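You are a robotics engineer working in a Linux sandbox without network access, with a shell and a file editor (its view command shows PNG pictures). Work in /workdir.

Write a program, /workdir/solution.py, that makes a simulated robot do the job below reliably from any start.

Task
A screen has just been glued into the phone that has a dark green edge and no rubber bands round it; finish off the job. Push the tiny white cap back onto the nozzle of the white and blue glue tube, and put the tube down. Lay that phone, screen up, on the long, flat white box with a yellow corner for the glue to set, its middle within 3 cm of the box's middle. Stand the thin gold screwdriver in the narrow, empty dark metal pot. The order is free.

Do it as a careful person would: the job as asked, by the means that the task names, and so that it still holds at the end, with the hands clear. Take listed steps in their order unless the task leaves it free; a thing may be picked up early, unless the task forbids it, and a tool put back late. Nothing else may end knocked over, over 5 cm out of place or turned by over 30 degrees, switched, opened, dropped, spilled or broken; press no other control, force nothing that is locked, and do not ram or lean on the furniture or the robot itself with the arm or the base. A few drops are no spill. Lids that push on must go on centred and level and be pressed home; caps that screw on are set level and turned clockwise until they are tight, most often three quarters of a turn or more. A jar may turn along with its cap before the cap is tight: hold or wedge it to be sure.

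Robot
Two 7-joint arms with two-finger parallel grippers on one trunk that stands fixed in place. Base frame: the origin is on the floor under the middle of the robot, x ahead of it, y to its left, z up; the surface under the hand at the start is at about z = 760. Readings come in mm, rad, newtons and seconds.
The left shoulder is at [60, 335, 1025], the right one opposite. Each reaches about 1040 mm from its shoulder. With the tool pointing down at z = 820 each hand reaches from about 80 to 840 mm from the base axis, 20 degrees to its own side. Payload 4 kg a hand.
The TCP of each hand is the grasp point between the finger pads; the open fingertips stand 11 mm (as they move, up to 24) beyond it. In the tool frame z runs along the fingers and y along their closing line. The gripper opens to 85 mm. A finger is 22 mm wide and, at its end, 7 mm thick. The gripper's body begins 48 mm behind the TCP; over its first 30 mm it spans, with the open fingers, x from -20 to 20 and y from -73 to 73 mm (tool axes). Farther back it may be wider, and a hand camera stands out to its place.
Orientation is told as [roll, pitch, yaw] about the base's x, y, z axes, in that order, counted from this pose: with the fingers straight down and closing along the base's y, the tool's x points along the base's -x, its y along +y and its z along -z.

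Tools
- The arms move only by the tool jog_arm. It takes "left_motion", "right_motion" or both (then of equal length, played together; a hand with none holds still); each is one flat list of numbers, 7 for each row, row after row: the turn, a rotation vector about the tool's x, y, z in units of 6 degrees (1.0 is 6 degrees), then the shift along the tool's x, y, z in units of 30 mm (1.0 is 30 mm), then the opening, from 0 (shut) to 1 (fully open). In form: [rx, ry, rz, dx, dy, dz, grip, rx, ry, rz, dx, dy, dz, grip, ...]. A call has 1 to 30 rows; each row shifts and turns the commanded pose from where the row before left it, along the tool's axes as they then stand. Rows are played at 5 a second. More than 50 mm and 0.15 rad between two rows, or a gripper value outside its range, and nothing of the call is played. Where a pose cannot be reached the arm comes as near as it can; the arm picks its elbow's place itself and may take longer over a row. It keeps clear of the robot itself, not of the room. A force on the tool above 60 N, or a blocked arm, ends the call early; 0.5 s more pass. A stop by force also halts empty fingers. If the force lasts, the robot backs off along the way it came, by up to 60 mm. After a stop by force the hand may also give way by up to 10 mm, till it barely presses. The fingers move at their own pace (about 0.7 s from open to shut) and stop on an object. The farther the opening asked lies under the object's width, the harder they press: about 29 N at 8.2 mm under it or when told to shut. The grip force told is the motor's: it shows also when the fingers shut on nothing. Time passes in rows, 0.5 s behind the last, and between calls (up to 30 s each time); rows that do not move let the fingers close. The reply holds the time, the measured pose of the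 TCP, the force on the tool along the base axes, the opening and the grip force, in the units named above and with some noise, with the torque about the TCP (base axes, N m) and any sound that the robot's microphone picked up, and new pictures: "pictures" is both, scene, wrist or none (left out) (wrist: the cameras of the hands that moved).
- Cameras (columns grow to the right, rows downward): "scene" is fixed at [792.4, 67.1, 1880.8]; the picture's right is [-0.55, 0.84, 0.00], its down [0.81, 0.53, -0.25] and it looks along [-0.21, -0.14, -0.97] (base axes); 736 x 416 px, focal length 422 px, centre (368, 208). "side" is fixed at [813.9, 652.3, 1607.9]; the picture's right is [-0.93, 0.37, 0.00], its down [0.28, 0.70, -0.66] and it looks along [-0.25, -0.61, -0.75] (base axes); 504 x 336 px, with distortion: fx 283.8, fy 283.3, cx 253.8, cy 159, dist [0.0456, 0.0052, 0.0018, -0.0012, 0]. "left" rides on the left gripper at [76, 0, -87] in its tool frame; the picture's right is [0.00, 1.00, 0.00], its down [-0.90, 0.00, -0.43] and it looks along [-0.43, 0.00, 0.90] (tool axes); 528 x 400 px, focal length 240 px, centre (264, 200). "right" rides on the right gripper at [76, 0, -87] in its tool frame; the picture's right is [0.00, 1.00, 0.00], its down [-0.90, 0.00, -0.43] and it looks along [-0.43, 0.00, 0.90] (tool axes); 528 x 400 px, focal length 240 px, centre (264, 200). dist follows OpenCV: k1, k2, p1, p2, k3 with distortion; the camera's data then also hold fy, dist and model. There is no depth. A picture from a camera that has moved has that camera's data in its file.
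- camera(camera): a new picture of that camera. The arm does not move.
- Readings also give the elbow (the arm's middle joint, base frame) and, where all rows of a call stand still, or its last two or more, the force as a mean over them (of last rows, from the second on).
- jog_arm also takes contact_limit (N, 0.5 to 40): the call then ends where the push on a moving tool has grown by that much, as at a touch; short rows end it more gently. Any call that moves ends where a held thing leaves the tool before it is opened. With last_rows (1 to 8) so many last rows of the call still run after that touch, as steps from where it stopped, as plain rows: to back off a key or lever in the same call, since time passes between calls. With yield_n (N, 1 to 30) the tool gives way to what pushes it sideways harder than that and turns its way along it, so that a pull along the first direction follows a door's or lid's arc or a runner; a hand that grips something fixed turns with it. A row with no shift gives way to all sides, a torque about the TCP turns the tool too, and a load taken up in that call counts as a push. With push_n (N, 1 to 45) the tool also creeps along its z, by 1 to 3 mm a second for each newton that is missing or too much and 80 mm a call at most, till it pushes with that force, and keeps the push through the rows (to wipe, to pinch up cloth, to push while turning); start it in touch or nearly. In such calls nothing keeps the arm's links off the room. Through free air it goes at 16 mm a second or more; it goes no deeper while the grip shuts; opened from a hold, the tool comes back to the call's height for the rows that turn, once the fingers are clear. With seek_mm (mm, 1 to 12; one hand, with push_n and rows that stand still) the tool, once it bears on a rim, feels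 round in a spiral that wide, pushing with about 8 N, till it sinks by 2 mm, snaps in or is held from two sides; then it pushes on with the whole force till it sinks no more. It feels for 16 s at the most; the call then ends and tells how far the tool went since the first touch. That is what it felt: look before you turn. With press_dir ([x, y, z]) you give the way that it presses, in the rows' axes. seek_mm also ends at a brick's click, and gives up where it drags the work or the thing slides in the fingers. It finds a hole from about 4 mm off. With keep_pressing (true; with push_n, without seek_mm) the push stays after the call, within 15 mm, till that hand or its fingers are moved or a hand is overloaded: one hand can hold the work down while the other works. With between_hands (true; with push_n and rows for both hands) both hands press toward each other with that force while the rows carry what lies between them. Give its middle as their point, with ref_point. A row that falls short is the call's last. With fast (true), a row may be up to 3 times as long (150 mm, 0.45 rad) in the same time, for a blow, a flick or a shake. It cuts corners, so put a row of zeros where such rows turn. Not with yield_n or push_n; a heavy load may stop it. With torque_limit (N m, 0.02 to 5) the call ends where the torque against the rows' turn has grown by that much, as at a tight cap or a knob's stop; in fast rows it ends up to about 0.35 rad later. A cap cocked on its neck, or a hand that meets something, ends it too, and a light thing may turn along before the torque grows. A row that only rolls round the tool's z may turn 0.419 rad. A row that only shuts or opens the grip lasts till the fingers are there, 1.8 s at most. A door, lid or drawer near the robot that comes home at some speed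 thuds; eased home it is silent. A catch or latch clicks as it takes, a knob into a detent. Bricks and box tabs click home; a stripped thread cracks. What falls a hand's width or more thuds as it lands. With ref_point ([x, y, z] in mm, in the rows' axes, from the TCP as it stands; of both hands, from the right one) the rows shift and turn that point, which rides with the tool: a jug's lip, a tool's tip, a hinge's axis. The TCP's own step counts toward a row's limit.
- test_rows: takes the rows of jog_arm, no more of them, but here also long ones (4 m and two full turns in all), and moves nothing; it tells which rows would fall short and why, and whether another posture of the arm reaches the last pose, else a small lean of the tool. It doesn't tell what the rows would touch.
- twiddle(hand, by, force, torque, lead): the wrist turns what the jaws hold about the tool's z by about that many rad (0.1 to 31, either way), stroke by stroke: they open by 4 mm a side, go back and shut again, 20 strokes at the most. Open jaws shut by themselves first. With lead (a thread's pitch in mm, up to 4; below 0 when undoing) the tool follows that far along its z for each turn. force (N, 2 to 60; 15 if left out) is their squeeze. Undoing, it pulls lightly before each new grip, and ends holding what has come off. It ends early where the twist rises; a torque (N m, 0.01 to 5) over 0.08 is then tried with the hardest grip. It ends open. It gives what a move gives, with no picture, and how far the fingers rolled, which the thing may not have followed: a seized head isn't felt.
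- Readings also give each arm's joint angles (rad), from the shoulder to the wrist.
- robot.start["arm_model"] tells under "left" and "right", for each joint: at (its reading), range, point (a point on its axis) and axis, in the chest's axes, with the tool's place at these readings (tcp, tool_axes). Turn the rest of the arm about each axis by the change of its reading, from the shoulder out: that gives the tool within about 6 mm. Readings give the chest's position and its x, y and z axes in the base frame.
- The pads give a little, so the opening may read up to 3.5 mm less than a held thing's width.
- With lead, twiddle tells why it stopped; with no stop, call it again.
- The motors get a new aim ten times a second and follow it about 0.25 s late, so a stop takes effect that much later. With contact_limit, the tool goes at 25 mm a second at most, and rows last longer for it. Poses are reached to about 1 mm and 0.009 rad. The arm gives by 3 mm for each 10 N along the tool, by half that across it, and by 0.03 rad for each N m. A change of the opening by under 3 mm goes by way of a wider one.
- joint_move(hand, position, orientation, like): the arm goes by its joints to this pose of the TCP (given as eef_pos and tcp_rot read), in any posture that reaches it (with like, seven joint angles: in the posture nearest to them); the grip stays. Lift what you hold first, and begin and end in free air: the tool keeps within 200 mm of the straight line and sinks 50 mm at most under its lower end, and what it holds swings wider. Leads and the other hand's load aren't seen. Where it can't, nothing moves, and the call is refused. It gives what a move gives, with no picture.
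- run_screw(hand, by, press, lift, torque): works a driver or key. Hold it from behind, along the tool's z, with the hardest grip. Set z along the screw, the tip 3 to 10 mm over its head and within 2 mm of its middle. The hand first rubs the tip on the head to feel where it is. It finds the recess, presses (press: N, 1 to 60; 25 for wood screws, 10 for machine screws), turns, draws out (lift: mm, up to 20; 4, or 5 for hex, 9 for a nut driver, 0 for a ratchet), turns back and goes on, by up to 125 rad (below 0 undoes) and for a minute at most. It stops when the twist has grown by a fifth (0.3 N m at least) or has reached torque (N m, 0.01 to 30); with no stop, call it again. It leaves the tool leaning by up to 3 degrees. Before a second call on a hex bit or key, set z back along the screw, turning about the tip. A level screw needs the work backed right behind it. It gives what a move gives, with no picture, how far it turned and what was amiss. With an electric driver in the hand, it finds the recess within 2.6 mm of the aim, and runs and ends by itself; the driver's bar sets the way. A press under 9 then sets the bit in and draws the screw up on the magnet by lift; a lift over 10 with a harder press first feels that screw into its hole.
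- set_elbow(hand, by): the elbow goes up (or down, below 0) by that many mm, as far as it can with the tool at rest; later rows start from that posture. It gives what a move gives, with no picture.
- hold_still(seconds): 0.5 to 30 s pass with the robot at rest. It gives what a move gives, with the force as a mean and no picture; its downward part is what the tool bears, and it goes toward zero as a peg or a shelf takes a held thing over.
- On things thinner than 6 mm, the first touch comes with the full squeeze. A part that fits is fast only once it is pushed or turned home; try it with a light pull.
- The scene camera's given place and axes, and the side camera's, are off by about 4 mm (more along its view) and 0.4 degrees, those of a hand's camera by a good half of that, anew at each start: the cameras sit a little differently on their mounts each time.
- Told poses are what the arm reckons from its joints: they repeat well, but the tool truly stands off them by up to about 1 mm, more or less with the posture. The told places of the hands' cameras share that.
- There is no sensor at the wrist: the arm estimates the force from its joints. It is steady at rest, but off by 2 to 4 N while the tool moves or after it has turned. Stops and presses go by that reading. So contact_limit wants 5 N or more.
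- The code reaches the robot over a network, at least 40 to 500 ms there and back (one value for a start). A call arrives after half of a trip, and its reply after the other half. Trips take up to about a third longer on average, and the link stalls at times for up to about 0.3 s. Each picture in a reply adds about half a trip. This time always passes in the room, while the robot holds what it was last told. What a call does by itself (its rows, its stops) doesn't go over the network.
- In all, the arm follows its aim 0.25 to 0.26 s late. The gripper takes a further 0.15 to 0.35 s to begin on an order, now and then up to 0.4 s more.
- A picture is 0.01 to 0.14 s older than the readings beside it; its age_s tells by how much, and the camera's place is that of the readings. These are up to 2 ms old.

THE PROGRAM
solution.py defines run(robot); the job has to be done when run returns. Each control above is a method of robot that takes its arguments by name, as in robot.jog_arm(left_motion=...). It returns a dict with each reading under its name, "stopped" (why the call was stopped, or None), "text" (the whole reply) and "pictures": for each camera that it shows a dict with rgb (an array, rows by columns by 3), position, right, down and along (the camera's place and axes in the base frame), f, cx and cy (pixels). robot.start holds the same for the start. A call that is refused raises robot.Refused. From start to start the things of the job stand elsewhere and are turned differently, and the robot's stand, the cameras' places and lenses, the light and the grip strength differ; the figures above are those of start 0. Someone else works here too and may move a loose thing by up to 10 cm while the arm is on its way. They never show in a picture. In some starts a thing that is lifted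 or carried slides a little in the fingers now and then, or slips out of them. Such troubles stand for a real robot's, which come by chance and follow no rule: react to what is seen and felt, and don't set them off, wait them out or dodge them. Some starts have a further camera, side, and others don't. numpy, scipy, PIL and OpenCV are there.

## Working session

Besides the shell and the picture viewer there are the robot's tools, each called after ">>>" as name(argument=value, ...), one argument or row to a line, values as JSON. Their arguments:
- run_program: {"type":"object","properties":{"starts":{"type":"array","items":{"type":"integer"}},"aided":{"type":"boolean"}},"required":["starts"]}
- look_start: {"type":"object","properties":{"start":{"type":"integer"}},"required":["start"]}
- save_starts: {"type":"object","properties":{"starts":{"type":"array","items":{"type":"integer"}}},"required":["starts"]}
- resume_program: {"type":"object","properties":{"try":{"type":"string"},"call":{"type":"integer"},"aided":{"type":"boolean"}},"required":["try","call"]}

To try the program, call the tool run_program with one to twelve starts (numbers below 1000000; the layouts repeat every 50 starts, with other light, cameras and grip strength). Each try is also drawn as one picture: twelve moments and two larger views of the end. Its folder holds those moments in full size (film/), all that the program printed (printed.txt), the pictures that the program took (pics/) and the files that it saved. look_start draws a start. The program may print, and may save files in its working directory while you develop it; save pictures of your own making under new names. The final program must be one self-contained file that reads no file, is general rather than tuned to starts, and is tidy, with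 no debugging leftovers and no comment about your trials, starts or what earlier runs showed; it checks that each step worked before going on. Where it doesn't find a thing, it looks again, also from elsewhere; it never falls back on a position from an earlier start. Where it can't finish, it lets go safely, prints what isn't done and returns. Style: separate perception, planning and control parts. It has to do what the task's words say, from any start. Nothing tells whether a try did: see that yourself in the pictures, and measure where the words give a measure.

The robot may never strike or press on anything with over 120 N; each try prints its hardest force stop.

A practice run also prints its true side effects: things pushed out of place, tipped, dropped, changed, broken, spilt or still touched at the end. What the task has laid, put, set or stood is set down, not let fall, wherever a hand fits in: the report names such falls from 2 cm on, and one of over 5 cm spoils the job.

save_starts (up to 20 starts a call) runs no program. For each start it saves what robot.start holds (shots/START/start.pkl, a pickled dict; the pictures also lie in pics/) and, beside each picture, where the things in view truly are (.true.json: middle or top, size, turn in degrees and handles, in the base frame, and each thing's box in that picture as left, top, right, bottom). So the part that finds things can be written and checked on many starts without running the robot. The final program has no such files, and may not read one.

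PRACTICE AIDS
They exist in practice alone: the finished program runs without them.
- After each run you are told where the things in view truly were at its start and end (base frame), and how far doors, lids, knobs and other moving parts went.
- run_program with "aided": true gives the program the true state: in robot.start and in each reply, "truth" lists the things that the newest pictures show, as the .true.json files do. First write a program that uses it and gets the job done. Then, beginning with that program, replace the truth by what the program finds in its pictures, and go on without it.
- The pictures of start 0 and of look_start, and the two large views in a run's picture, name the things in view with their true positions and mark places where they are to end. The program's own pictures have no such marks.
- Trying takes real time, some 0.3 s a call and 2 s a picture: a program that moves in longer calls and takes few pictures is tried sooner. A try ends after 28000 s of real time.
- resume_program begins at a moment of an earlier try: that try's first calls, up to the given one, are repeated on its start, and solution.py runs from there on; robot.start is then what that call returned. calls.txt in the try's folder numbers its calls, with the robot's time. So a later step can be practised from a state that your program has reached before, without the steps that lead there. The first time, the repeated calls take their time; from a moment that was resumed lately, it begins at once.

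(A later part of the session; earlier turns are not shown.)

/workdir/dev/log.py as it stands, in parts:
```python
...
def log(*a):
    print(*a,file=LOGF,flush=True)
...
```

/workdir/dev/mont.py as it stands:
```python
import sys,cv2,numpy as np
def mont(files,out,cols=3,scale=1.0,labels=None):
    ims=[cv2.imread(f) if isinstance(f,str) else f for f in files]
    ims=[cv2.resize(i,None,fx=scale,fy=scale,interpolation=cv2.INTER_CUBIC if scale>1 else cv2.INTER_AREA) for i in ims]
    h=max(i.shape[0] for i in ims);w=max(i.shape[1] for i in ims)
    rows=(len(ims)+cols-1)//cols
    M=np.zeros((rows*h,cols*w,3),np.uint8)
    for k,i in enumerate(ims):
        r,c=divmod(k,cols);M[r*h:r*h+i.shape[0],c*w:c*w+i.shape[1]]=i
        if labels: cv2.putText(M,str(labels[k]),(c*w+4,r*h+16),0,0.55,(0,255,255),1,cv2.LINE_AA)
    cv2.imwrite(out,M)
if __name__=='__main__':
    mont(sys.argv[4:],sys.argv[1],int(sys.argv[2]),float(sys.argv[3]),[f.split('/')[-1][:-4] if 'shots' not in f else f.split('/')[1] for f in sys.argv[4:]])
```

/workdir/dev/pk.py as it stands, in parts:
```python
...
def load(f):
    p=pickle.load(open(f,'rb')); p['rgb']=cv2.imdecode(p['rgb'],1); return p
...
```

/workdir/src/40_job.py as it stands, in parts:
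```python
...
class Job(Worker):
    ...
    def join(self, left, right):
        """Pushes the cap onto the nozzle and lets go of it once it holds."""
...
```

```bash
cd /workdir && cut -c1-230 runs/013_start8/log.txt | head -150
```

```text
  7 l join [439.4 430.1 999.7] gap 85.2 F [-3.5, -3.3, -3.0] q [-0.3  0.1 -0.   1.9 -0.1  0.9  0.3] 
  15 r join [ 440.  -430.  1000.1] gap 85.2 F [-1.8, -3.1, -1.1] q [-0.2  0.1  0.1  1.9 -0.1  0.9  0.4] 
SURVEY 
   pic 0 survey scene
  19 l jog_ [520.  129.5 993.4] gap 85.2 F [-0.2, -2.4, -0.9] q [ 0.4  0.3 -0.2  1.8  0.4  0.7 -0.8] 
   pic 1 survey left
  22 l jog_ [553.9 264.6 989.5] gap 85.2 F [-0.4, -1.5, -1.2] q [ 0.4  0.2  0.2  2.2  0.9  0.1 -1.1] 
   pic 2 survey left
  26 l jog_ [521.6 399.7 993.9] gap 85.2 F [-0.2, -2.6, -1.7] q [-0.8  0.2 -0.7  1.9  0.2  0.6  0. ] 
   pic 3 survey left
  29 l jog_ [ 440.2  430.3 1000.2] gap 85.2 F [-1.7, -2.4, -2.6] q [-0.9  0.2 -0.7  1.9  0.1  0.9  0.2] 
  32 l join [ 439.7  429.6 1000.3] gap 85.2 F [-2.3, -3.5, -2.8] q [-0.3  0.1 -0.   1.9 -0.1  0.9  0.3] 
  36 r jog_ [ 520.8 -129.7  993.7] gap 85.2 F [-0.3, -3.2, -0.6] q [ 0.4  0.3 -0.2  1.8  0.4  0.7 -0.8] 
   pic 4 survey right
  39 r jog_ [ 553.6 -265.   989.9] gap 85.2 F [0.3, -2.8, -1.4] q [ 0.4  0.2  0.2  2.2  1.   0.1 -1.1] 
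   pic 5 survey right
  43 r jog_ [ 520.3 -399.3  994.1] gap 85.2 F [-0.2, -0.5, -1.6] q [-0.8  0.2 -0.7  2.   0.2  0.6  0. ] 
   pic 6 survey right
  46 r jog_ [ 439.6 -430.1 1000.3] gap 85.2 F [-0.8, -3.4, -0.6] q [-0.9  0.2 -0.7  1.9  0.1  0.9  0.2] 
  49 r join [ 439.9 -429.7  999.7] gap 85.2 F [0.3, -3.0, 0.4] q [-0.3  0.1  0.   1.9 -0.1  0.9  0.3] 
CAP_TUBE 
PICK tube left lean 15
  54 l jog_ [635.9 -60.3 847.5] gap 56.4 F [-1.7, -3.1, -0.6] q [ 0.7  0.9 -0.   1.   0.2  1.  -0.8] 
   pic 7 checktube left
  57 l jog_ [635.7 -60.3 812.3] gap 56.4 F [-1.3, -2.0, -1.4] q [ 0.7  1.  -0.   1.1  0.2  0.9 -0.8] 
   pic 8 checktube left
  60 l jog_ [635.5 -61.  787.9] gap 56.4 F [0.1, -0.7, -0.5] q [ 0.7  1.   0.   1.1  0.2  0.9 -0.8] 
  62 l jog_ [635.7 -60.3 788. ] gap 34.9 F [-0.1, -0.9, -0.1] q [ 0.7  1.   0.   1.1  0.2  0.8 -0.8] 
  65 l jog_ [635.9 -61.  823.4] gap 34.9 F [0.1, 0.1, -0.1] q [ 0.7  1.   0.   1.   0.2  0.9 -0.8]  [tube [-0. -0.  0.] y-91.0 t84]
  66 l jog_ [634.8 -60.6 821.5] gap 34.9 F [0.1, -0.3, -0.6] q [ 0.7  1.   0.   1.1  0.2  0.9 -0.8]  [tube [ 0.  0. -1.] y-91.0 t84]
  71 l jog_ [636.6  29.9 842.8] gap 34.9 F [-0.8, -0.9, -0.3] q [ 0.5  0.9  0.2  1.  -0.3  1.1 -1.8]  [tube [ 0.  0. -0.] y-3.0 t60]
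PICK cap right lean 0
  75 r jog_ [ 629.9 -149.9  849. ] gap 34.0 F [-0.8, -2.9, 0.2] q [ 0.3  0.9 -0.1  1.2  0.   1.1 -0.3]  [tube [ 0.  0. -0.] y-3.0 t60]
   pic 9 checkcap right
  78 r jog_ [ 630.  -150.6  813.2] gap 34.0 F [0.7, -2.2, -1.8] q [ 0.3  0.9 -0.   1.2  0.   1.  -0.3]  [tube [ 0.  0. -0.] y-4.0 t60]
   pic 10 checkcap right
  81 r jog_ [ 630.  -149.9  788.5] gap 34.0 F [-1.6, -1.6, -1.1] q [ 0.3  0.9 -0.   1.2  0.   1.  -0.3]  [tube [ 0.  0. -0.] y-4.0 t60]
  83 r jog_ [ 630.  -149.9  788.6] gap 10.4 F [-1.1, 0.9, -0.3] q [ 0.3  0.9 -0.   1.2  0.   1.  -0.3]  [tube [ 0.  0. -0.] y-4.0 t60]
  85 r jog_ [ 629.8 -150.   818.5] gap 0.0 F [-1.7, -0.3, 0.7] q [ 0.3  0.9 -0.   1.2  0.   1.  -0.3]  [tube [ 0.  1. -0.] y-4.0 t60] [cap [  9. -35.  34.] y92.0 t107] stopped in row 6 (right hand): the held thing left the tool; t
RECOVER the cap is not in the fingers
  90 r jog_ [ 439.5 -430.1  999.6] gap 0.0 F [-1.1, -2.1, 0.9] q [-0.3  0.1 -0.   1.9 -0.1  0.9  0.3]  [tube [ 0.  0. -0.] y-4.0 t60]
  92 r jog_ [ 439.1 -429.9  999.6] gap 85.2 F [-1.4, -1.5, 0.5] q [-0.3  0.1 -0.   1.9 -0.1  0.9  0.3]  [tube [ 0.  0. -0.] y-4.0 t60]
PUT 
  96 l jog_ [637.6  30.3 816.4] gap 34.9 F [-0.2, -0.1, -1.7] q [ 0.5  0.9 -0.   1.3  0.2  0.7 -0.7]  [tube [-0.  0.  0.] y-91.0 t84]
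  99 l jog_ [638.4  29.7 788.1] gap 34.9 F [0.9, -1.3, 3.4] q [ 0.5  0.9 -0.   1.3  0.2  0.7 -0.7]  [tube [-1.  1. -0.] y-91.0 t84]
  101 l jog_ [637.9  30.  786.3] gap 56.4 F [0.6, -1.4, 0.9] q [ 0.5  0.9 -0.   1.3  0.2  0.7 -0.7] 
  104 l jog_ [637.6  30.1 846.5] gap 56.4 F [0.6, 0.0, -0.9] q [ 0.5  0.8 -0.   1.3  0.2  0.8 -0.7] 
  108 l jog_ [ 439.7  429.6 1001.1] gap 56.4 F [1.2, -0.9, 0.4] q [-0.3  0.1 -0.   1.9 -0.1  0.9  0.3] 
  110 l jog_ [ 439.9  429.5 1001.1] gap 85.2 F [1.2, -0.7, 0.3] q [-0.3  0.1 -0.   1.9 -0.1  0.9  0.3] 
SURVEY 
   pic 11 survey scene
  115 l jog_ [566.   69.8 948.2] gap 85.2 F [0.6, 1.3, 0.7] q [ 0.6  0.5 -0.1  1.7  0.5  0.7 -0.9] 
   pic 12 survey left
  118 l jog_ [598.7 204.6 944.4] gap 85.2 F [1.6, 2.1, 1.3] q [ 0.8  0.4  0.6  2.1  0.9  0.  -1.3] 
   pic 13 survey left
  122 l jog_ [565.4 339.6 949. ] gap 85.2 F [-0.1, -0.1, 1.7] q [-0.4  0.3 -0.5  1.9  0.4  0.5 -0.3] 
   pic 14 survey left
  126 l jog_ [ 440.1  429.9 1000.9] gap 85.2 F [2.1, 0.5, 0.3] q [-0.8  0.2 -0.6  1.9  0.   0.9  0.2] 
  129 r jog_ [565.7 -70.  948.4] gap 85.2 F [-2.1, -2.6, -0.1] q [ 0.6  0.5 -0.   1.7  0.4  0.7 -0.9] 
   pic 15 survey right
  133 r jog_ [ 598.3 -205.5  945. ] gap 85.2 F [-1.6, -1.4, -1.2] q [ 0.8  0.4  0.6  2.1  0.9 -0.  -1.2] 
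   pic 16 survey right
  136 r jog_ [ 566.6 -339.6  948.8] gap 85.2 F [-0.4, -0.9, -0.9] q [-0.4  0.3 -0.5  1.9  0.3  0.5 -0.3] 
   pic 17 survey right
  140 r jog_ [ 440.3 -430.  1000.5] gap 85.2 F [-0.9, -3.1, 1.8] q [-0.8  0.2 -0.6  1.9  0.   0.9  0.2] 
CAP_TUBE 
PICK cap right lean 15
  144 r jog_ [ 642.6 -115.   846.6] gap 34.3 F [-0.5, -0.6, -1.9] q [ 0.2  1.2 -0.4  0.5  0.3  1.7 -0.4] 
   pic 18 checkcap right
  147 r jog_ [ 642.2 -114.9  812.1] gap 34.3 F [-2.1, -1.3, 1.1] q [ 0.2  1.2 -0.4  0.6  0.3  1.6 -0.4] 
   pic 19 checkcap right
  150 r jog_ [ 642.5 -115.3  786.7] gap 34.3 F [0.4, 1.4, -0.4] q [ 0.2  1.3 -0.4  0.6  0.3  1.6 -0.4] 
  152 r jog_ [ 642.5 -115.3  787. ] gap 18.0 F [0.8, 0.7, 0.3] q [ 0.2  1.3 -0.4  0.6  0.3  1.6 -0.4] 
  154 r jog_ [ 642.5 -115.3  787. ] gap 34.3 F [1.1, 2.1, 0.1] q [ 0.2  1.3 -0.4  0.6  0.3  1.6 -0.4] 
RECOVER the fingers did not close on the cap
  159 r jog_ [ 440.7 -430.4 1000.2] gap 34.3 F [2.3, 0.2, -1.8] q [-0.8  0.2 -0.6  1.9  0.   0.9  0.2] 
  161 r jog_ [ 440.9 -430.4 1000.2] gap 84.8 F [2.5, 0.9, -1.7] q [-0.8  0.2 -0.6  1.9  0.   0.9  0.2] 
SURVEY 
   pic 20 survey scene
  165 l jog_ [511.2 184.7 968.3] gap 85.2 F [2.2, 1.5, 1.1] q [-0.   0.3 -0.6  2.   0.6  0.6 -0.9] 
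   pic 21 survey left
  169 l jog_ [543.7 319.3 964.3] gap 85.2 F [1.1, 1.4, 1.2] q [ 0.6  0.2  0.6  2.3  1.3 -0.1 -1.3] 
   pic 22 survey left
  173 l jog_ [510.8 455.  968.8] gap 85.2 F [2.1, 1.4, 0.8] q [ 0.3  0.3  0.9  2.   2.4 -0.6 -2.2] 
   pic 23 survey left
  176 l jog_ [ 440.4  430.6 1000. ] gap 85.2 F [-0.1, 0.5, 1.0] q [ 0.6  0.2  1.   1.9  2.9 -1.  -2.6] 
  187 l join [439.7 430.3 999.3] gap 85.2 F [-0.2, 0.6, 1.5] q [-0.3  0.1 -0.   1.9 -0.1  0.9  0.3] 
  190 r jog_ [ 511.3 -184.9  968.5] gap 84.8 F [1.4, 0.1, -1.2] q [-0.   0.3 -0.5  2.   0.6  0.6 -0.9] 
   pic 24 survey right
  194 r jog_ [ 544.  -319.4  964.3] gap 84.8 F [0.9, 1.9, -0.9] q [ 0.5  0.2  0.6  2.3  1.1 -0.1 -1.2] 
   pic 25 survey right
  198 r jog_ [ 510.8 -455.   968.2] gap 84.8 F [0.0, 0.8, -0.2] q [ 0.3  0.3  0.8  2.   2.5 -0.6 -2.2] 
   pic 26 survey right
  201 r jog_ [ 440.1 -430.3 1000.9] gap 84.8 F [0.7, 0.6, 0.0] q [ 0.5  0.2  1.   1.9  2.9 -1.  -2.6] 
  212 r join [ 439.7 -430.3  999.8] gap 84.8 F [1.4, 2.8, 0.5] q [-0.3  0.1 -0.   1.9 -0.1  0.9  0.3] 
CAP_TUBE 
PICK cap left lean 10
  219 l jog_ [ 634.5 -117.5  848.4] gap 34.0 F [-0.3, 0.5, 2.9] q [ 0.6  1.2 -0.5  0.5  0.6  1.4  1.9] 
   pic 27 checkcap left
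  222 l jog_ [ 635.2 -116.6  812.3] gap 34.0 F [0.7, 0.4, 1.8] q [ 0.6  1.2 -0.5  0.6  0.6  1.3  1.9] 
   pic 28 checkcap left
  225 l jog_ [ 634.7 -116.7  786.9] gap 34.0 F [0.6, -0.2, -0.1] q [ 0.6  1.3 -0.5  0.6  0.6  1.3  1.9] 
  227 l jog_ [ 634.6 -116.7  787.2] gap 18.4 F [0.2, 0.1, -0.8] q [ 0.6  1.3 -0.5  0.6  0.6  1.3  1.9] 
  229 l jog_ [ 634.6 -116.7  787.1] gap 34.0 F [0.3, 0.3, -1.0] q [ 0.6  1.3 -0.5  0.6  0.6  1.3  1.9] 
RECOVER the fingers did not close on the cap
  236 l jog_ [ 439.4  429.9 1000.5] gap 34.0 F [-0.1, -1.4, -0.9] q [-0.3  0.1  0.   1.9 -0.1  0.9  0.3] 
  238 l jog_ [ 439.6  429.7 1000.6] gap 85.2 F [-0.1, -1.2, -1.3] q [-0.3  0.1  0.   1.9 -0.1  0.9  0.3] 
SURVEY 
   pic 29 survey scene
  243 l jog_ [590.3 149.6 924.2] gap 85.2 F [0.2, 0.7, -0.4] q [ 0.5  0.5  0.1  1.8  0.3  0.5 -0.7] 
   pic 30 survey left
  246 l jog_ [623.4 284.8 919.6] gap 85.2 F [1.4, -0.9, -0.7] q [ 0.4  0.4  0.3  2.1  0.5 -0.1 -0.6] 
   pic 31 survey left
  250 l jog_ [590.5 419.9 924.2] gap 85.2 F [-0.3, -0.8, 0.1] q [-0.6  0.5 -0.5  1.9  0.4  0.4 -0.1] 
   pic 32 survey left
  253 l jog_ [ 440.1  430.3 1000.1] gap 85.2 F [-1.2, -0.7, -0.5] q [-0.9  0.2 -0.7  1.9  0.1  0.9  0.2] 
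  256 l join [439.4 429.6 999.5] gap 85.2 F [-0.2, -1.1, -1.3] q [-0.3  0.1 -0.   1.9 -0.1  0.9  0.4] 
  260 r jog_ [ 590.1 -148.5  923.7] gap 84.8 F [0.4, -0.4, 0.9] q [ 0.4  0.5  0.   1.8  0.3  0.5 -0.7] 
   pic 33 survey right
  264 r jog_ [ 622.9 -285.   919.4] gap 84.8 F [1.1, -0.8, 0.1] q [ 0.4  0.4  0.3  2.1  0.5 -0.1 -0.6] 
   pic 34 survey right
  267 r jog_ [ 589.9 -420.4  923.4] gap 84.8 F [1.9, -0.3, -0.2] q [-0.6  0.5 -0.5  1.9  0.4  0.4 -0.1] 
   pic 35 survey right
  270 r jog_ [ 439.2 -429.4  999.8] gap 84.8 F [0.9, 0.5, -0.8] q [-0.9  0.2 -0.7  1.9  0.1  0.9  0.2] 
  273 r join [ 440.4 -430.2 1000.3] gap 84.8 F [1.7, 0.2, -1.2] q [-0.3  0.1 -0.   1.9 -0.1  0.9  0.3] 
STAND_DRIVER 
PICK driver right lean 20
  279 r jog_ [568.2  60.2 846. ] gap 28.1 F [2.2, 0.3, 0.4] q [ 0.3  1.  -0.5  1.1  0.1  1.   1.2] 
   pic 36 checkdriver right
  281 r jog_ [568.3  60.2 811.2] gap 28.1 F [-0.1, 2.9, 0.7] q [ 0.3  1.  -0.5  1.2  0.1  0.9  1.2] 
   pic 37 checkdriver right
  285 r jog_ [568.1  60.1 786.7] gap 28.1 F [1.8, -2.3, 0.1] q [ 0.3  1.1 -0.5  1.2  0.1  0.9  1.3] 
  287 r jog_ [568.2  60.2 786.5] gap 7.1 F [2.7, -1.7, 1.1] q [ 0.3  1.1 -0.5  1.2  0.1  0.9  1.3] 
  290 r jog_ [567.7  61.2 821.4] gap 7.1 F [2.0, -0.6, 0.2] q [ 0.3  1.  -0.5  1.2  0.1  1.   1.2]  [driver [-0.  1. -0.] y-74.0 t0]
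  295 r jog_ [561.3 -39.8 944.4] gap 7.1 F [-2.1, 0.3, -1.3] q [ 0.4  1.1 -0.1  0.5 -0.1  1.9 -0.5]  [driver [-0. -0. -0.] y178.0 t43]
  301 r jog_ [737.7 -63.9 945.8] gap 7.1 F [2.0, -1.7, -0.2] q [-0.3  1.  -0.6  1.5 -1.5  0.6 -0.7]  [driver [-1.  0.  0.] y22.0 t90]
   pic 38 checkpot right
   pic 39 stand_driver right
  304 r jog_ [737.8 -63.9 930.8] gap 7.1 F [2.1, -2.0, 0.5] q [-0.3  1.  -0.6  1.5 -1.5  0.6 -0.7]  [driver [-1.  0.  0.] y15.0 t90]
   pic 40 checkpot right
   pic 41 stand_driver right
  307 r jog_ [737.9 -63.9 931.1] gap 7.1 F [2.9, -1.3, 0.4] q [-0.3  1.  -0.6  1.5 -1.5  0.6 -0.7]  [driver [-0.  0.  0.] y19.0 t90]
  312 r jog_ [738.4 -64.4 851.7] gap 7.1 F [-0.4, -3.4, 3.9] q [-0.3  1.2 -0.6  1.5 -1.6  0.6 -0.5]  [driver [-0. -0. -0.] y-122.0 t90]
  313 hold_still
   pic 42 checkpot right
  316 r jog_ [738.5 -64.4 851.7] gap 28.1 F [0.9, -1.5, 0.0] q [-0.3  1.2 -0.6  1.5 -1.6  0.6 -0.5] 
  318 hold_still
  321 r jog_ [721.7 -93.3 884.1] gap 28.1 F [1.5, -2.7, 0.0] q [-0.4  1.1 -0.6  1.6 -1.5  0.6 -0.5] 
   pic 43 stand_driver right
  324 r jog_ [721.8 -92.8 924. ] gap 28.1 F [3.4, -2.5, 0.3] q [-0.4  1.  -0.6  1.6 -1.5  0.6 -0.6] 
```

```bash
cd /workdir && cat dev/pk.py && python3 dev/pk.py /tmp/a.png 3 1 runs/013_start8/009_checkcap_right.pkl runs/013_start8/010_checkcap_right.pkl runs/013_start8/015_survey_right.pkl runs/013_start8/018_checkcap_right.pkl runs/013_start8/019_checkcap_right.pkl runs/013_start8/028_checkcap_left.pkl; for s in 14 23 27; do echo == $s; grep -v "^  [0-9 ]" runs/013_start$s/log.txt | grep -v "pic " | tr '\n' ';' | cut -c1-1800; echo; done
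```

```text
import sys,pickle,cv2,numpy as np
sys.path.insert(0,'/workdir/dev')
from mont import mont
def load(f):
    p=pickle.load(open(f,'rb')); p['rgb']=cv2.imdecode(p['rgb'],1); return p
if __name__=='__main__':
    fs=sys.argv[4:]
    mont([load(f)['rgb'][:,:,::-1].copy() for f in fs],sys.argv[1],int(sys.argv[2]),float(sys.argv[3]),[f.split('/')[-2].split('start')[-1]+' '+f.split('/')[-1][:-4] for f in fs])
== 14
SURVEY ;CAP_TUBE ;PICK tube left lean 25;PICK cap right lean 0;HOLDS ;HOLDS True ['snap'];PUT ;STAND_DRIVER ;PICK driver left lean 0;PUT ;PICK driver right lean 30;RECOVER the fingers did not close on the driver;SURVEY ;STAND_DRIVER ;PICK driver right lean 30;RECOVER the fingers did not close on the driver;SURVEY ;STAND_DRIVER ;PICK driver right lean 30;RECOVER the fingers did not close on the driver;SURVEY ;LAY_PHONE ;DRAW_NEAR ;SURVEY ;PICK phone left lean 45;RECOVER the phone is not in the fingers;SURVEY ;LAY_PHONE ;PICK phone left lean 0;RECOVER the phone is not in the fingers;SURVEY ;LAY_PHONE ;PICK phone left lean 0;RECOVER the fingers did not close on the phone;SURVEY ;STAND_DRIVER ;PICK driver right lean 30;RECOVER the fingers did not close on the driver;SURVEY ;STAND_DRIVER ;PICK driver right lean 30;LAY_PHONE ;RECOVER the phone is out of reach;SURVEY ;LAY_PHONE ;RECOVER the phone is out of reach;SURVEY ;LAY_PHONE ;RECOVER the phone is out of reach;SURVEY ;

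== 23
SURVEY ;CAP_TUBE ;PICK tube left lean 30;PICK cap right lean 0;RECOVER the cap is not in the fingers;PUT ;SURVEY ;CAP_TUBE ;PICK tube left lean 15;PICK cap right lean 45;HOLDS ;HOLDS False [];HOLDS ;HOLDS False [];HOLDS ;HOLDS False [];HOLDS ;HOLDS False [];HOLDS ;HOLDS False [];HOLDS ;HOLDS False [];RECOVER the cap would not snap onto the nozzle;PUT ;PUT ;SURVEY ;CAP_TUBE ;PICK tube left lean 15;PICK cap right lean 45;RECOVER the cap is not in the fingers;PUT ;SURVEY ;STAND_DRIVER ;PICK driver right lean 25;PUT ;PICK driver right lean 30;LAY_PHONE ;DRAW_NEAR ;SURVEY ;PICK phone right lean 25;MOVED phone [789.  56. 764.] [778. -28. 764.];RECOVER the phone is not where it was;SURVEY ;LAY_PHONE ;PICK phone right lean 20;RECOVER the phone is not in the fingers;SURVEY ;LAY_PHONE ;PICK phone right lean 20;PUT ;PICK phone left lean 20;RETURN_TUBE ;PICK tube right lean 25;PUT ;CAP_TUBE ;DRAW_NEAR ;SURVEY ;DRAW_NEAR ;SURVEY ;PICK cap right lean 15;PUT ;PICK tube left lean 30;PICK cap right lean 45;HOLDS ;HOLDS False [];HOLDS ;HOLDS False [];HOLDS ;HOLDS False [];HOLDS ;HOLDS False [];HOLDS ;HOLDS False [];HOLDS ;HOLDS False [];RECOVER the cap would not snap onto the nozzle;PUT ;PUT ;SURVEY ;RETURN_TUBE ;PICK tube left lean 30;PUT ;CAP_TUBE ;PICK tube left lean 30;RECOVER there is no place for the two hands to meet;PUT ;SURVEY ;CAP_TUBE ;PICK tube left lean 30;RECOVER there is no place for the two hands to meet;PUT ;SURVEY ;

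== 27
SURVEY ;CAP_TUBE ;PICK tube left lean 30;PICK cap right lean 0;RECOVER the cap is not in the fingers;PUT ;SURVEY ;CAP_TUBE ;PICK cap right lean 5;PUT ;PICK tube left lean 15;PICK cap right lean 45;MOVED cap [722. -90. 765.] [718. -94. 765.];RECOVER the cap is not where it was;PUT ;SURVEY ;CAP_TUBE ;PICK tube left lean 15;PICK cap right lean 45;RECOVER the fingers did not close on the cap;PUT ;SURVEY ;STAND_DRIVER ;PICK driver right lean 30;LAY_PHONE ;DRAW_NEAR ;SURVEY ;PICK phone left lean 40;RETURN_TUBE ;PICK tube left lean 30;PUT ;CAP_TUBE ;PICK tube left lean 30;RECOVER there is no place for the two hands to meet;PUT ;SURVEY ;CAP_TUBE ;PICK tube left lean 30;RECOVER there is no place for the two hands to meet;PUT ;SURVEY ;CAP_TUBE ;PICK tube left lean 30;RECOVER there is no place for the two hands to meet;PUT ;SURVEY ;
```

View /tmp/a.png

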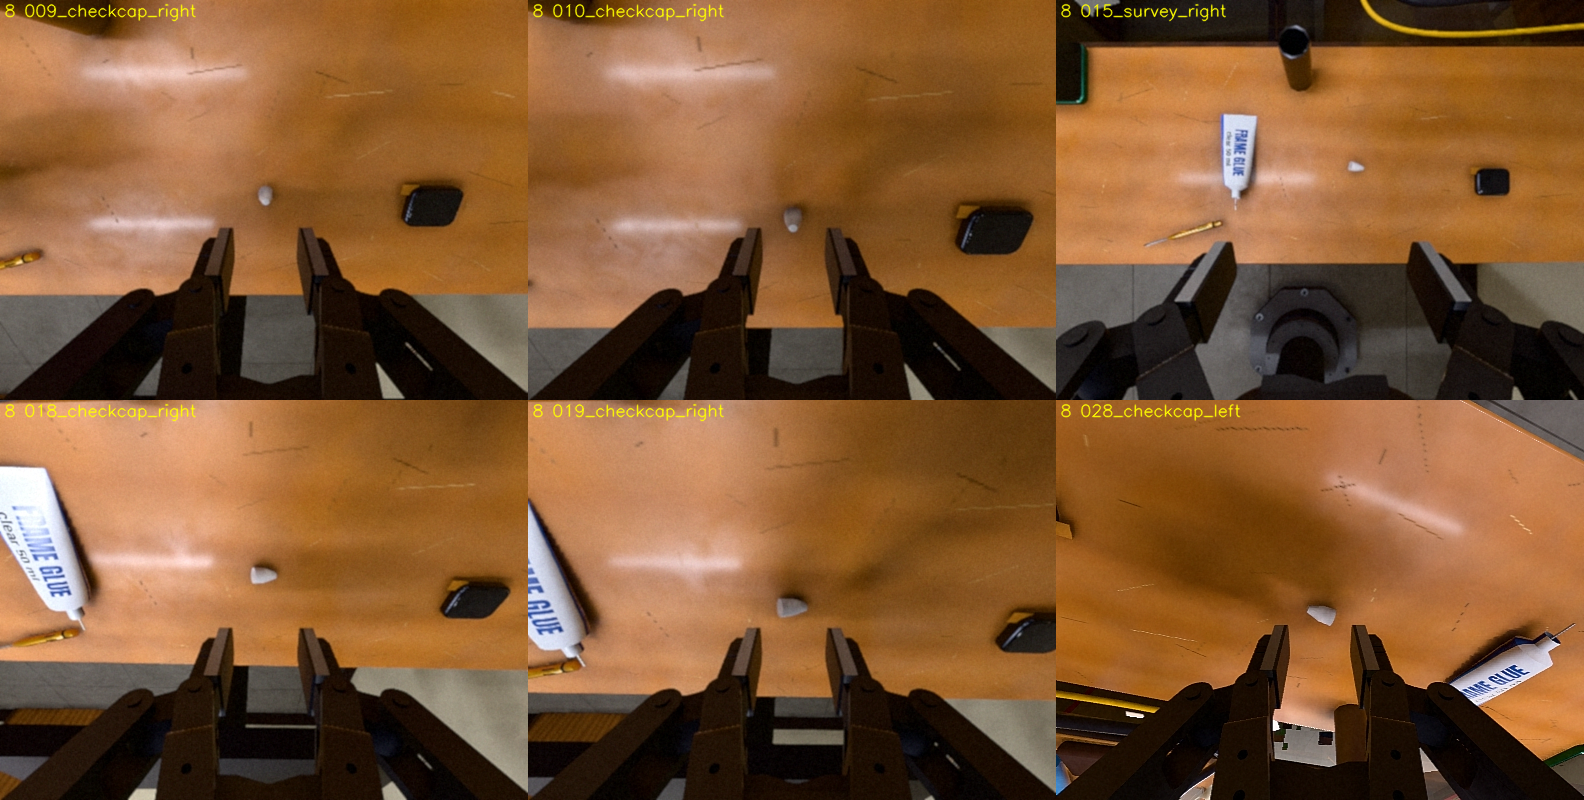

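```bash
cd /workdir && for f in runs/01[03]_start*/log.txt; do grep -n -B2 "left the tool" $f | sed "s/ F \[[^]]*\] q \[[^]]*\]//" | cut -c1-170 | sed "s|^|$(echo $f | cut -d/ -f2) |"; done
```

```text
013_start14 200-  330 l jog_ [778.  -42.3 779.6] gap 74.1 
013_start14 201-  332 l jog_ [778.5 -42.2 815.3] gap 74.1  [phone [ 0.  0. -0.] y-81.0 t0]
013_start14 202:  335 l jog_ [730.2 231.  827.5] gap 0.0  [phone [-26.  14.  42.] y-13.0 t0] stopped in row 13 (left hand): the held thing left the tool; the commanded pose is now th
013_start14 --
013_start14 231-  379 l jog_ [742.9 215.6 776. ] gap 74.1 
013_start14 232-  381 l jog_ [742.9 214.9 811.2] gap 74.1  [phone [-1. -1. -1.] y-13.0 t0]
013_start14 233:  384 l jog_ [710.7 367.7 820.7] gap 36.9  [phone [-7. 13. 30.] y27.0 t16] stopped in row 9 (left hand): the held thing left the tool; the commanded pose is now the m
013_start23 34-  67 r jog_ [ 730.  -200.6  788.1] gap 34.0  [tube [ 1. -0.  0.] y-7.0 t45]
013_start23 35-  69 r jog_ [ 730.  -200.6  788.2] gap 10.4  [tube [ 1. -0.  0.] y-7.0 t45]
013_start23 36:  71 r jog_ [ 730.  -200.6  823. ] gap 0.0  [tube [ 1. -0.  0.] y-7.0 t45] [cap [13. 43. 39.] y-119.0 t93] heard: thud stopped in row 7 (right hand): the held thing le
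013_start23 --
013_start23 210-   pic 45 join left
013_start23 211-   pic 46 join right
013_start23 212:  376 r jog_ [681.  -46.7 898.7] gap 0.0  [tube [ 1. -1.  1.] y10.0 t45] heard: thud stopped in row 4 (right hand): the held thing left the tool; the commanded pose i
013_start23 --
013_start23 339-  633 r jog_ [779.  -26.9 779.2] gap 85.2 
013_start23 340-  635 r jog_ [779.2 -27.  779.6] gap 74.0 
013_start23 341:  637 r jog_ [779.2 -27.2 814.8] gap 0.0  [phone [-12.  -0.  33.] y-130.0 t0] stopped in row 7 (right hand): the held thing left the tool; the commanded pose is now t
013_start23 --
013_start23 562-PUT 
013_start23 563-  1014 r jog_ [ 597.  -173.6  873.5] gap 10.0  [tube [-1. -1.  2.] y-12.0 t15] [cap [-3.  0. -2.] y-16.0 t156]
013_start23 564:  1017 r jog_ [ 737.6 -171.2  877.8] gap 0.0  [tube [-1.  0.  1.] y-12.0 t15] heard: thud, thud stopped in row 15 (right hand): the held thing left the tool; the comm
013_start27 35-  63 r jog_ [ 730.1 -200.5  788.4] gap 10.2  [tube [-1.  0. -0.] y-7.0 t45]
013_start27 36-  65 r jog_ [ 730.3 -200.3  823.3] gap 10.2  [tube [-1.  0. -0.] y-7.0 t45] [cap [-0. -0. -0.] y-90.0 t1]
013_start27 37:  67 r jog_ [ 699.9 -171.3  844.5] gap 0.0  [tube [-1.  0. -0.] y-7.0 t45] [cap [15. 91. 49.] y-154.0 t55] stopped in row 6 (right hand): the held thing left the tool;
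013_start8 37-  81 r jog_ [ 630.  -149.9  788.5] gap 34.0  [tube [ 0.  0. -0.] y-4.0 t60]
013_start8 38-  83 r jog_ [ 630.  -149.9  788.6] gap 10.4  [tube [ 0.  0. -0.] y-4.0 t60]
013_start8 39:  85 r jog_ [ 629.8 -150.   818.5] gap 0.0  [tube [ 0.  1. -0.] y-4.0 t60] [cap [  9. -35.  34.] y92.0 t107] stopped in row 6 (right hand): the held thing left the too
```

```bash
cd /workdir && awk '/STAND_DRIVER/{c++} c>=1' runs/013_start14/log.txt | grep -v "pic " | sed "s/ q \[[^]]*\]//" | cut -c1-150 | head -32; ls runs/013_start14 | grep -E "driver|phone"| tr '\n' ' '
```

```text
STAND_DRIVER 
PICK driver left lean 0
  105 l jog_ [612.5 101.2 844.8] gap 28.3 F [-1.2, -1.8, -0.4] 
  107 l jog_ [612.4 101.4 810. ] gap 28.3 F [-1.8, -0.5, -1.6] 
  109 l jog_ [612.4 100.9 785.3] gap 28.3 F [2.4, 0.0, 0.9] 
  111 l jog_ [612.5 100.9 785.4] gap 7.3 F [2.3, 0.2, 1.3] 
  113 l jog_ [612.7 100.6 820.5] gap 7.3 F [2.9, 1.2, -1.3]  [driver [-0. -0.  0.] y71.0 t1]
PUT 
  119 l jog_ [663.4  21.4 813.7] gap 7.3 F [3.1, 1.5, 0.4]  [driver [ 1.  0. -1.] y-135.0 t1]
  121 l jog_ [664.4  21.8 785.2] gap 7.3 F [-0.9, 0.3, 3.2]  [driver [ 0.  0. -0.] y-135.0 t1]
  123 l jog_ [664.   22.2 784.5] gap 28.1 F [-1.8, 1.0, 0.1] 
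  125 l jog_ [663.9  21.8 844.2] gap 28.3 F [-2.3, 1.2, 1.3] 
PICK driver right lean 30
  130 l jog_ [ 439.3  429.1 1000.9] gap 28.1 F [-1.8, 1.2, 0.6] 
  132 l jog_ [ 439.3  429.1 1000.9] gap 85.3 F [-2.2, 0.5, -0.1] 
  136 r jog_ [642.8   1.1 846.4] gap 28.1 F [-0.1, -0.7, -0.7] 
  138 r jog_ [6.451e+02 4.000e-01 8.119e+02] gap 28.1 F [-0.2, -0.8, 0.3] 
  140 r jog_ [6.454e+02 5.000e-01 7.870e+02] gap 28.1 F [-0.2, 1.0, -0.9] 
  142 r jog_ [6.477e+02 1.000e-01 7.917e+02] gap 0.0 F [2.1, -1.6, 2.7] 
  143 hold_still
  145 r jog_ [647.5   0.  791.9] gap 28.1 F [1.2, -0.3, -2.0] 
  146 hold_still
RECOVER the fingers did not close on the driver
  151 r jog_ [ 439.1 -429.8  999.2] gap 28.1 F [-1.0, 2.0, -1.2] 
  153 r jog_ [ 439.1 -429.6  999.9] gap 85.3 F [-1.3, 2.3, -0.8] 
SURVEY 
  157 l jog_ [616.2  69.1 948.8] gap 85.3 F [1.0, 1.0, 1.7] 
  159 l jog_ [648.6 205.4 945.6] gap 85.3 F [-1.1, -1.8, 0.1] 
  162 l jog_ [615.3 339.7 949.2] gap 85.3 F [-1.1, -1.0, 0.2] 
  164 l jog_ [ 439.9  429.8 1000.6] gap 85.3 F [-0.7, -1.4, 0.7] 
  167 l join [ 440.3  430.  1000.1] gap 85.3 F [-1.2, 0.4, 0.1] 
  171 r jog_ [615.  -68.8 948.8] gap 85.3 F [0.6, 0.7, -0.2] 
014_checkdriver_left.pkl 015_checkdriver_left.pkl 016_checkdriver_right.pkl 017_checkdriver_right.pkl 025_checkdriver_right.pkl 026_checkdriver_right.pkl 034_checkdriver_right.pkl 035_checkdriver_right.pkl 050_checkphone_left.pkl 051_checkphone_left.pkl 059_checkphone_left.pkl 060_checkphone_left.pkl 068_checkphone_left.pkl 069_checkphone_left.pkl 077_checkdriver_right.pkl 078_checkdriver_right.pkl 086_checkdriver_right.pkl 087_checkdriver_right.pkl 089_stand_driver_right.pkl 091_stand_driver_right.pkl 093_stand_driver_right.pkl 
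```

```bash
cd /workdir && grep -A9 "PICK driver right" runs/013_start14/log.txt | grep -v "pic " | sed "s/ q \[[^]]*\]//" | cut -c1-130 | grep -E "gap (0|7|6)|PICK" ; python3 - <<'E'
import sys; sys.path.insert(0,'dev')
from pk import load
import numpy as np,glob
for n in (16,17,25,26,34,35,77,78,86,87):
    p=load(glob.glob(f'runs/013_start14/{n:03d}_*')[0]); t=p['truth']['pentalobe screwdriver']; h=p['hands']['right'][0]
    print(n,t['centre'],t['yaw'],t['tilt'],h[:3,3].round(1),h[:3,0].round(2))
E
python3 dev/pk.py /tmp/a.png 3 1 runs/013_start14/017_* runs/013_start14/026_* runs/013_start14/087_* runs/013_start14/060_* runs/013_start14/069_* runs/013_start14/09[6]_*
```

```text
PICK driver right lean 30
  142 r jog_ [6.477e+02 1.000e-01 7.917e+02] gap 0.0 F [2.1, -1.6, 2.7] 
PICK driver right lean 30
  189 r jog_ [ 6.484e+02 -4.000e-01  7.916e+02] gap 0.0 F [0.4, 0.6, 4.4] 
PICK driver right lean 30
  238 r jog_ [6.484e+02 3.000e-01 7.914e+02] gap 0.0 F [-0.9, -3.0, 6.3] 
PICK driver right lean 30
  474 r jog_ [ 6.495e+02 -4.000e-01  7.915e+02] gap 0.0 F [-1.0, -2.2, 6.8] 
PICK driver right lean 30
  520 r jog_ [653.7  -5.7 787.5] gap 7.5 F [-1.1, 1.4, 1.9] 
  522 r jog_ [654.3  -5.6 822.9] gap 7.5 F [-2.5, 2.3, 1.0]  [driver [-0.  0.  0.] y-133.0 t71]
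  527 r jog_ [ 626.3 -294.9  948.8] gap 7.5 F [-6.7, 0.9, 1.5]  [driver [-2.  0.  1.] y-95.0 t90]
16 [674.0, 29.0, 764.0] -135.0 30 [642.8   1.1 846.4] [0.61 0.61 0.5 ]
17 [674.0, 29.0, 764.0] -135.0 30 [6.451e+02 4.000e-01 8.119e+02] [0.61 0.61 0.5 ]
25 [676.0, 28.0, 764.0] -134.0 30 [647.5  -1.2 846.1] [0.6  0.62 0.5 ]
26 [676.0, 28.0, 764.0] -134.0 30 [647.7  -1.3 811.7] [0.6  0.62 0.5 ]
34 [676.0, 29.0, 764.0] -134.0 30 [6.464e+02 7.000e-01 8.451e+02] [0.6  0.63 0.5 ]
35 [676.0, 29.0, 764.0] -134.0 30 [ 6.481e+02 -4.000e-01  8.120e+02] [0.6  0.63 0.5 ]
77 [677.0, 28.0, 764.0] -135.0 30 [6.473e+02 5.000e-01 8.488e+02] [0.61 0.61 0.5 ]
78 [677.0, 28.0, 764.0] -135.0 30 [ 6.482e+02 -1.000e-01  8.124e+02] [0.61 0.61 0.5 ]
86 [682.0, 24.0, 764.0] -134.0 90 [653.5  -4.9 846.2] [0.6  0.62 0.5 ]
87 [682.0, 24.0, 764.0] -134.0 90 [653.1  -5.3 811.3] [0.6  0.62 0.5 ]
```

View /tmp/a.png

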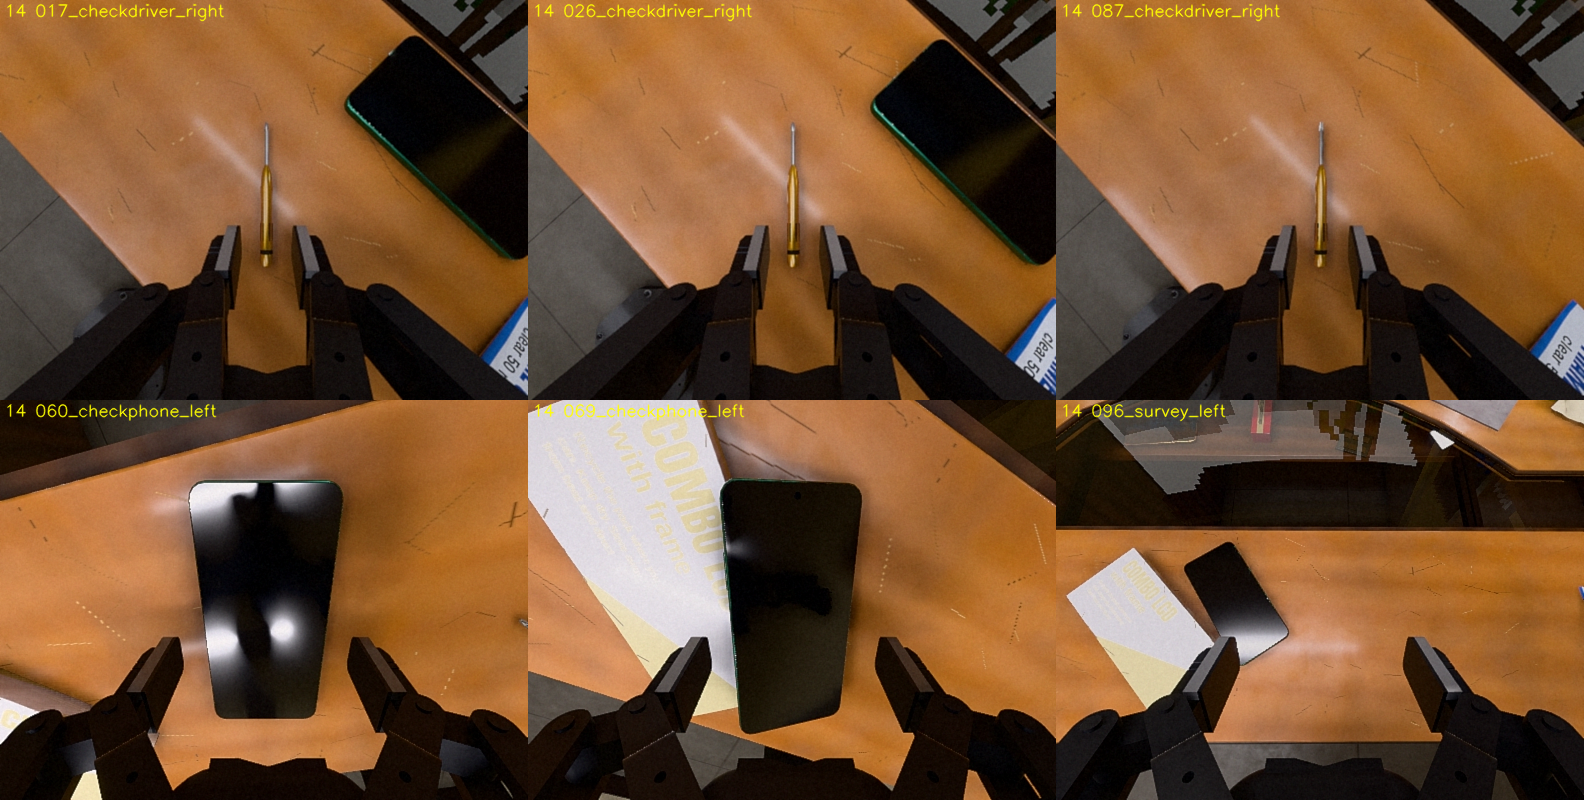

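```bash
cd /workdir && grep -n -E "^  (138|140|142|143|145|146|18[5-9]|19[0-3]|51[6-9]|520) " runs/013_start14/log.txt | cut -c1-260; ls runs/013_start14 | grep -v pkl; sed -n 60,75p runs/013_start14/calls.txt | cut -c1-200; echo; grep -h -A6 "PICK driver" runs/01[03]_start*/log.txt | grep -E "PICK|gap (7|6|8|0)\." | sed "s/ q \[[^]]*\]//" | cut -c1-100 | paste - - | cut -c1-140
```

```text
77:  138 r jog_ [6.451e+02 4.000e-01 8.119e+02] gap 28.1 F [-0.2, -0.8, 0.3] q [ 0.3  0.9 -0.3  1.6  0.1  0.3  0.3] 
79:  140 r jog_ [6.454e+02 5.000e-01 7.870e+02] gap 28.1 F [-0.2, 1.0, -0.9] q [ 0.3  0.9 -0.3  1.6  0.1  0.2  0.3] 
80:  142 r jog_ [6.477e+02 1.000e-01 7.917e+02] gap 0.0 F [2.1, -1.6, 2.7] q [ 0.3  0.9 -0.3  1.6  0.1  0.2  0.3] 
81:  143 hold_still
82:  145 r jog_ [647.5   0.  791.9] gap 28.1 F [1.2, -0.3, -2.0] q [ 0.3  0.9 -0.3  1.6  0.1  0.2  0.3] 
83:  146 hold_still
108:  185 r jog_ [647.7  -1.3 811.7] gap 27.6 F [0.6, 0.6, -0.1] q [ 0.1  0.9 -0.5  1.5  0.6  0.3 -0.1] 
110:  187 r jog_ [647.8  -1.  787.7] gap 27.6 F [0.9, -0.1, -1.2] q [ 0.2  0.9 -0.5  1.5  0.6  0.3 -0.1] 
111:  189 r jog_ [ 6.484e+02 -4.000e-01  7.916e+02] gap 0.0 F [0.4, 0.6, 4.4] q [ 0.2  0.9 -0.5  1.5  0.6  0.3 -0.1] 
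112:  190 hold_still
113:  192 r jog_ [ 6.483e+02 -5.000e-01  7.919e+02] gap 28.1 F [1.7, 1.2, -0.6] q [ 0.2  0.9 -0.5  1.5  0.6  0.3 -0.1] 
114:  193 hold_still
324:  516 r jog_ [653.1  -5.3 811.3] gap 28.3 F [1.8, -0.8, 0.3] q [ 0.1  0.9 -0.5  1.5  0.5  0.3 -0. ] 
326:  518 r jog_ [653.6  -5.4 786.8] gap 28.3 F [-1.1, 1.1, 0.2] q [ 0.2  0.9 -0.4  1.5  0.5  0.3 -0. ] 
327:  520 r jog_ [653.7  -5.7 787.5] gap 7.5 F [-1.1, 1.4, 1.9] q [ 0.2  0.9 -0.4  1.5  0.5  0.3 -0. ] 
calls.txt
film
film.png
log.txt
pics
printed.txt
solution.py
60 123.2 s jog_arm
61 125.2 s jog_arm
62 129.8 s jog_arm
63 131.6 s jog_arm
64 135.8 s jog_arm
65 135.8 s camera
66 137.5 s jog_arm
67 137.6 s camera
68 139.9 s jog_arm
69 141.9 s jog_arm
70 143.2 s hold_still
71 145.3 s jog_arm
72 146.3 s hold_still
73 151.0 s jog_arm
74 153.0 s jog_arm
75 153.1 s camera

PICK driver right lean 45	PICK driver right lean 20
PICK driver left lean 0	  111 l jog_ [612.5 100.9 785.4] gap 7.3 F [2.3, 0.2, 1.3] 
PICK driver right lean 30	PICK driver right lean 30
  189 r jog_ [ 6.484e+02 -4.000e-01  7.916e+02] gap 0.0 F [0.4, 0.6, 4.4] 	PICK driver right lean 30
PICK driver right lean 30	  474 r jog_ [ 6.495e+02 -4.000e-01  7.915e+02] gap 0.0 F [-1.0, -2.2, 6.8] 
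PICK driver right lean 30	  520 r jog_ [653.7  -5.7 787.5] gap 7.5 F [-1.1, 1.4, 1.9] 
PICK driver right lean 30	PICK driver right lean 5
PICK driver right lean 30	  154 r jog_ [694.3 -59.7 787.2] gap 8.4 F [-0.6, 0.8, 0.7] 
PICK driver right lean 25	PICK driver right lean 30
PICK driver right lean 30	  324 r jog_ [742.2 -15.5 787.2] gap 7.0 F [-0.2, 0.6, -0.5] 
PICK driver right lean 20	PICK driver right lean 30
PICK driver left lean 30	  131 l jog_ [582.5  96.2 787.3] gap 7.1 F [0.5, 0.8, 0.3] 
PICK driver right lean 0	PICK driver right lean 30
  150 r jog_ [662.4 -31.5 787.4] gap 8.4 F [0.6, -0.2, -0.5] 	PICK driver right lean 5
PICK driver right lean 30	  152 r jog_ [596.5 -58.8 787.4] gap 8.4 F [-1.1, 0.9, 0.4] 
PICK driver right lean 20	  287 r jog_ [568.2  60.2 786.5] gap 7.1 F [2.7, -1.7, 1.1] 
PICK driver right lean 20	PICK driver right lean 30
```

```bash
cd /workdir && python3 - <<'E'
import re,glob,numpy as np
for f in sorted(glob.glob('runs/013_start*/log.txt')+glob.glob('runs/011_start*/log.txt')):
    last={}; out=[]
    for l in open(f):
        if l.startswith('PICK'): last.pop(l.split()[1],None)
        if 'left the tool' in l: continue
        for m in re.finditer(r'\[(tube|cap|driver|phone) \[([^\]]*)\] y(\S+) t(\d+)\]',l):
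            v=np.array(m[2].split(),float); o=last.get(m[1],np.zeros(3))
            if np.linalg.norm(v-o)>2.5: out.append(f"{l.split()[0]}s {m[1]} {v.astype(int)} t{m[4]}")
            last[m[1]]=v
    print(f.split('/')[1],'; '.join(out)[:700])
E
ls runs/*/*.pkl | sed 's/.*\/[0-9]*_//' | sort | uniq -c
```

```text
013_start11 
013_start14 93s tube [-2  0  3] t83
013_start15 
013_start21 
013_start23 280s tube [-1  1  2] t64; 371s cap [-1  0 -3] t125
013_start27 142s cap [-5  0 -2] t92
013_start34 
013_start4 
013_start5 98s tube [-2  1  3] t83; 158s driver [-2 -1  3] t92
013_start7 60s tube [-2  0  0] t60
013_start8 
013_start9 
      9 cap_tube_left.pkl
      5 capped_left.pkl
      5 capped_right.pkl
     11 checkbox_left.pkl
      4 checkcap_left.pkl
     44 checkcap_right.pkl
      4 checkdriver_left.pkl
     44 checkdriver_right.pkl
     30 checkphone_left.pkl
      6 checkphone_right.pkl
      3 checkpot_left.pkl
     33 checkpot_right.pkl
     52 checktube_left.pkl
      4 checktube_right.pkl
      6 far_right.pkl
      6 heldcap_right.pkl
      2 helddriver_left.pkl
      6 helddriver_right.pkl
      5 heldphone_left.pkl
      1 heldphone_right.pkl
      6 heldtube_left.pkl
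      6 hovercap_right.pkl
      2 hoverdriver_left.pkl
      6 hoverdriver_right.pkl
      5 hoverphone_left.pkl
      1 hoverphone_right.pkl
      6 hovertube_left.pkl
      1 inpot_left.pkl
      4 inpot_right.pkl
     22 join_left.pkl
     22 join_right.pkl
     11 lay_phone_left.pkl
     26 left.pkl
      6 lowcap_right.pkl
      2 lowdriver_left.pkl
      6 lowdriver_right.pkl
      5 lowphone_left.pkl
      1 lowphone_right.pkl
      6 lowtube_left.pkl
      6 mid_left.pkl
      6 mid_right.pkl
      5 near_left.pkl
      5 near_right.pkl
      1 overdriver_left.pkl
      1 overdriver_right.pkl
      5 overphone_left.pkl
      1 overpot_left.pkl
      4 overpot_right.pkl
      5 overtube_left.pkl
      1 prepush_left.pkl
      1 prepush_right.pkl
      6 present_left.pkl
      1 pushed_left.pkl
      1 pushed_right.pkl
      1 putdriver_left.pkl
      1 putdriver_right.pkl
      5 putphone_left.pkl
      5 puttube_left.pkl
     21 right.pkl
      1 rimpot_left.pkl
      4 rimpot_right.pkl
      1 scene.pkl
      6 shutcap_right.pkl
      2 shutdriver_left.pkl
      6 shutdriver_right.pkl
      5 shutphone_left.pkl
      1 shutphone_right.pkl
      6 shuttube_left.pkl
      1 side.pkl
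      3 stand_driver_left.pkl
     33 stand_driver_right.pkl
      1 stood_left.pkl
      4 stood_right.pkl
    252 survey_left.pkl
    249 survey_right.pkl
     84 survey_scene.pkl
      3 trouble_scene.pkl
```

```bash
cd /workdir && python3 dev/pk.py /tmp/a.png 3 1 $(for s in 4 9 21; do ls runs/013_start$s/00[124]_*; done) && python3 dev/pk.py /tmp/b.png 4 0.9 $(for s in 4 7 15 34; do ls runs/013_start$s/*join* | head -2; ls runs/013_start$s/*cap_tube_left* | head -1;  ls runs/013_start$s/*checktube* | sed -n 2p; done)
```

```text
(no output)
```

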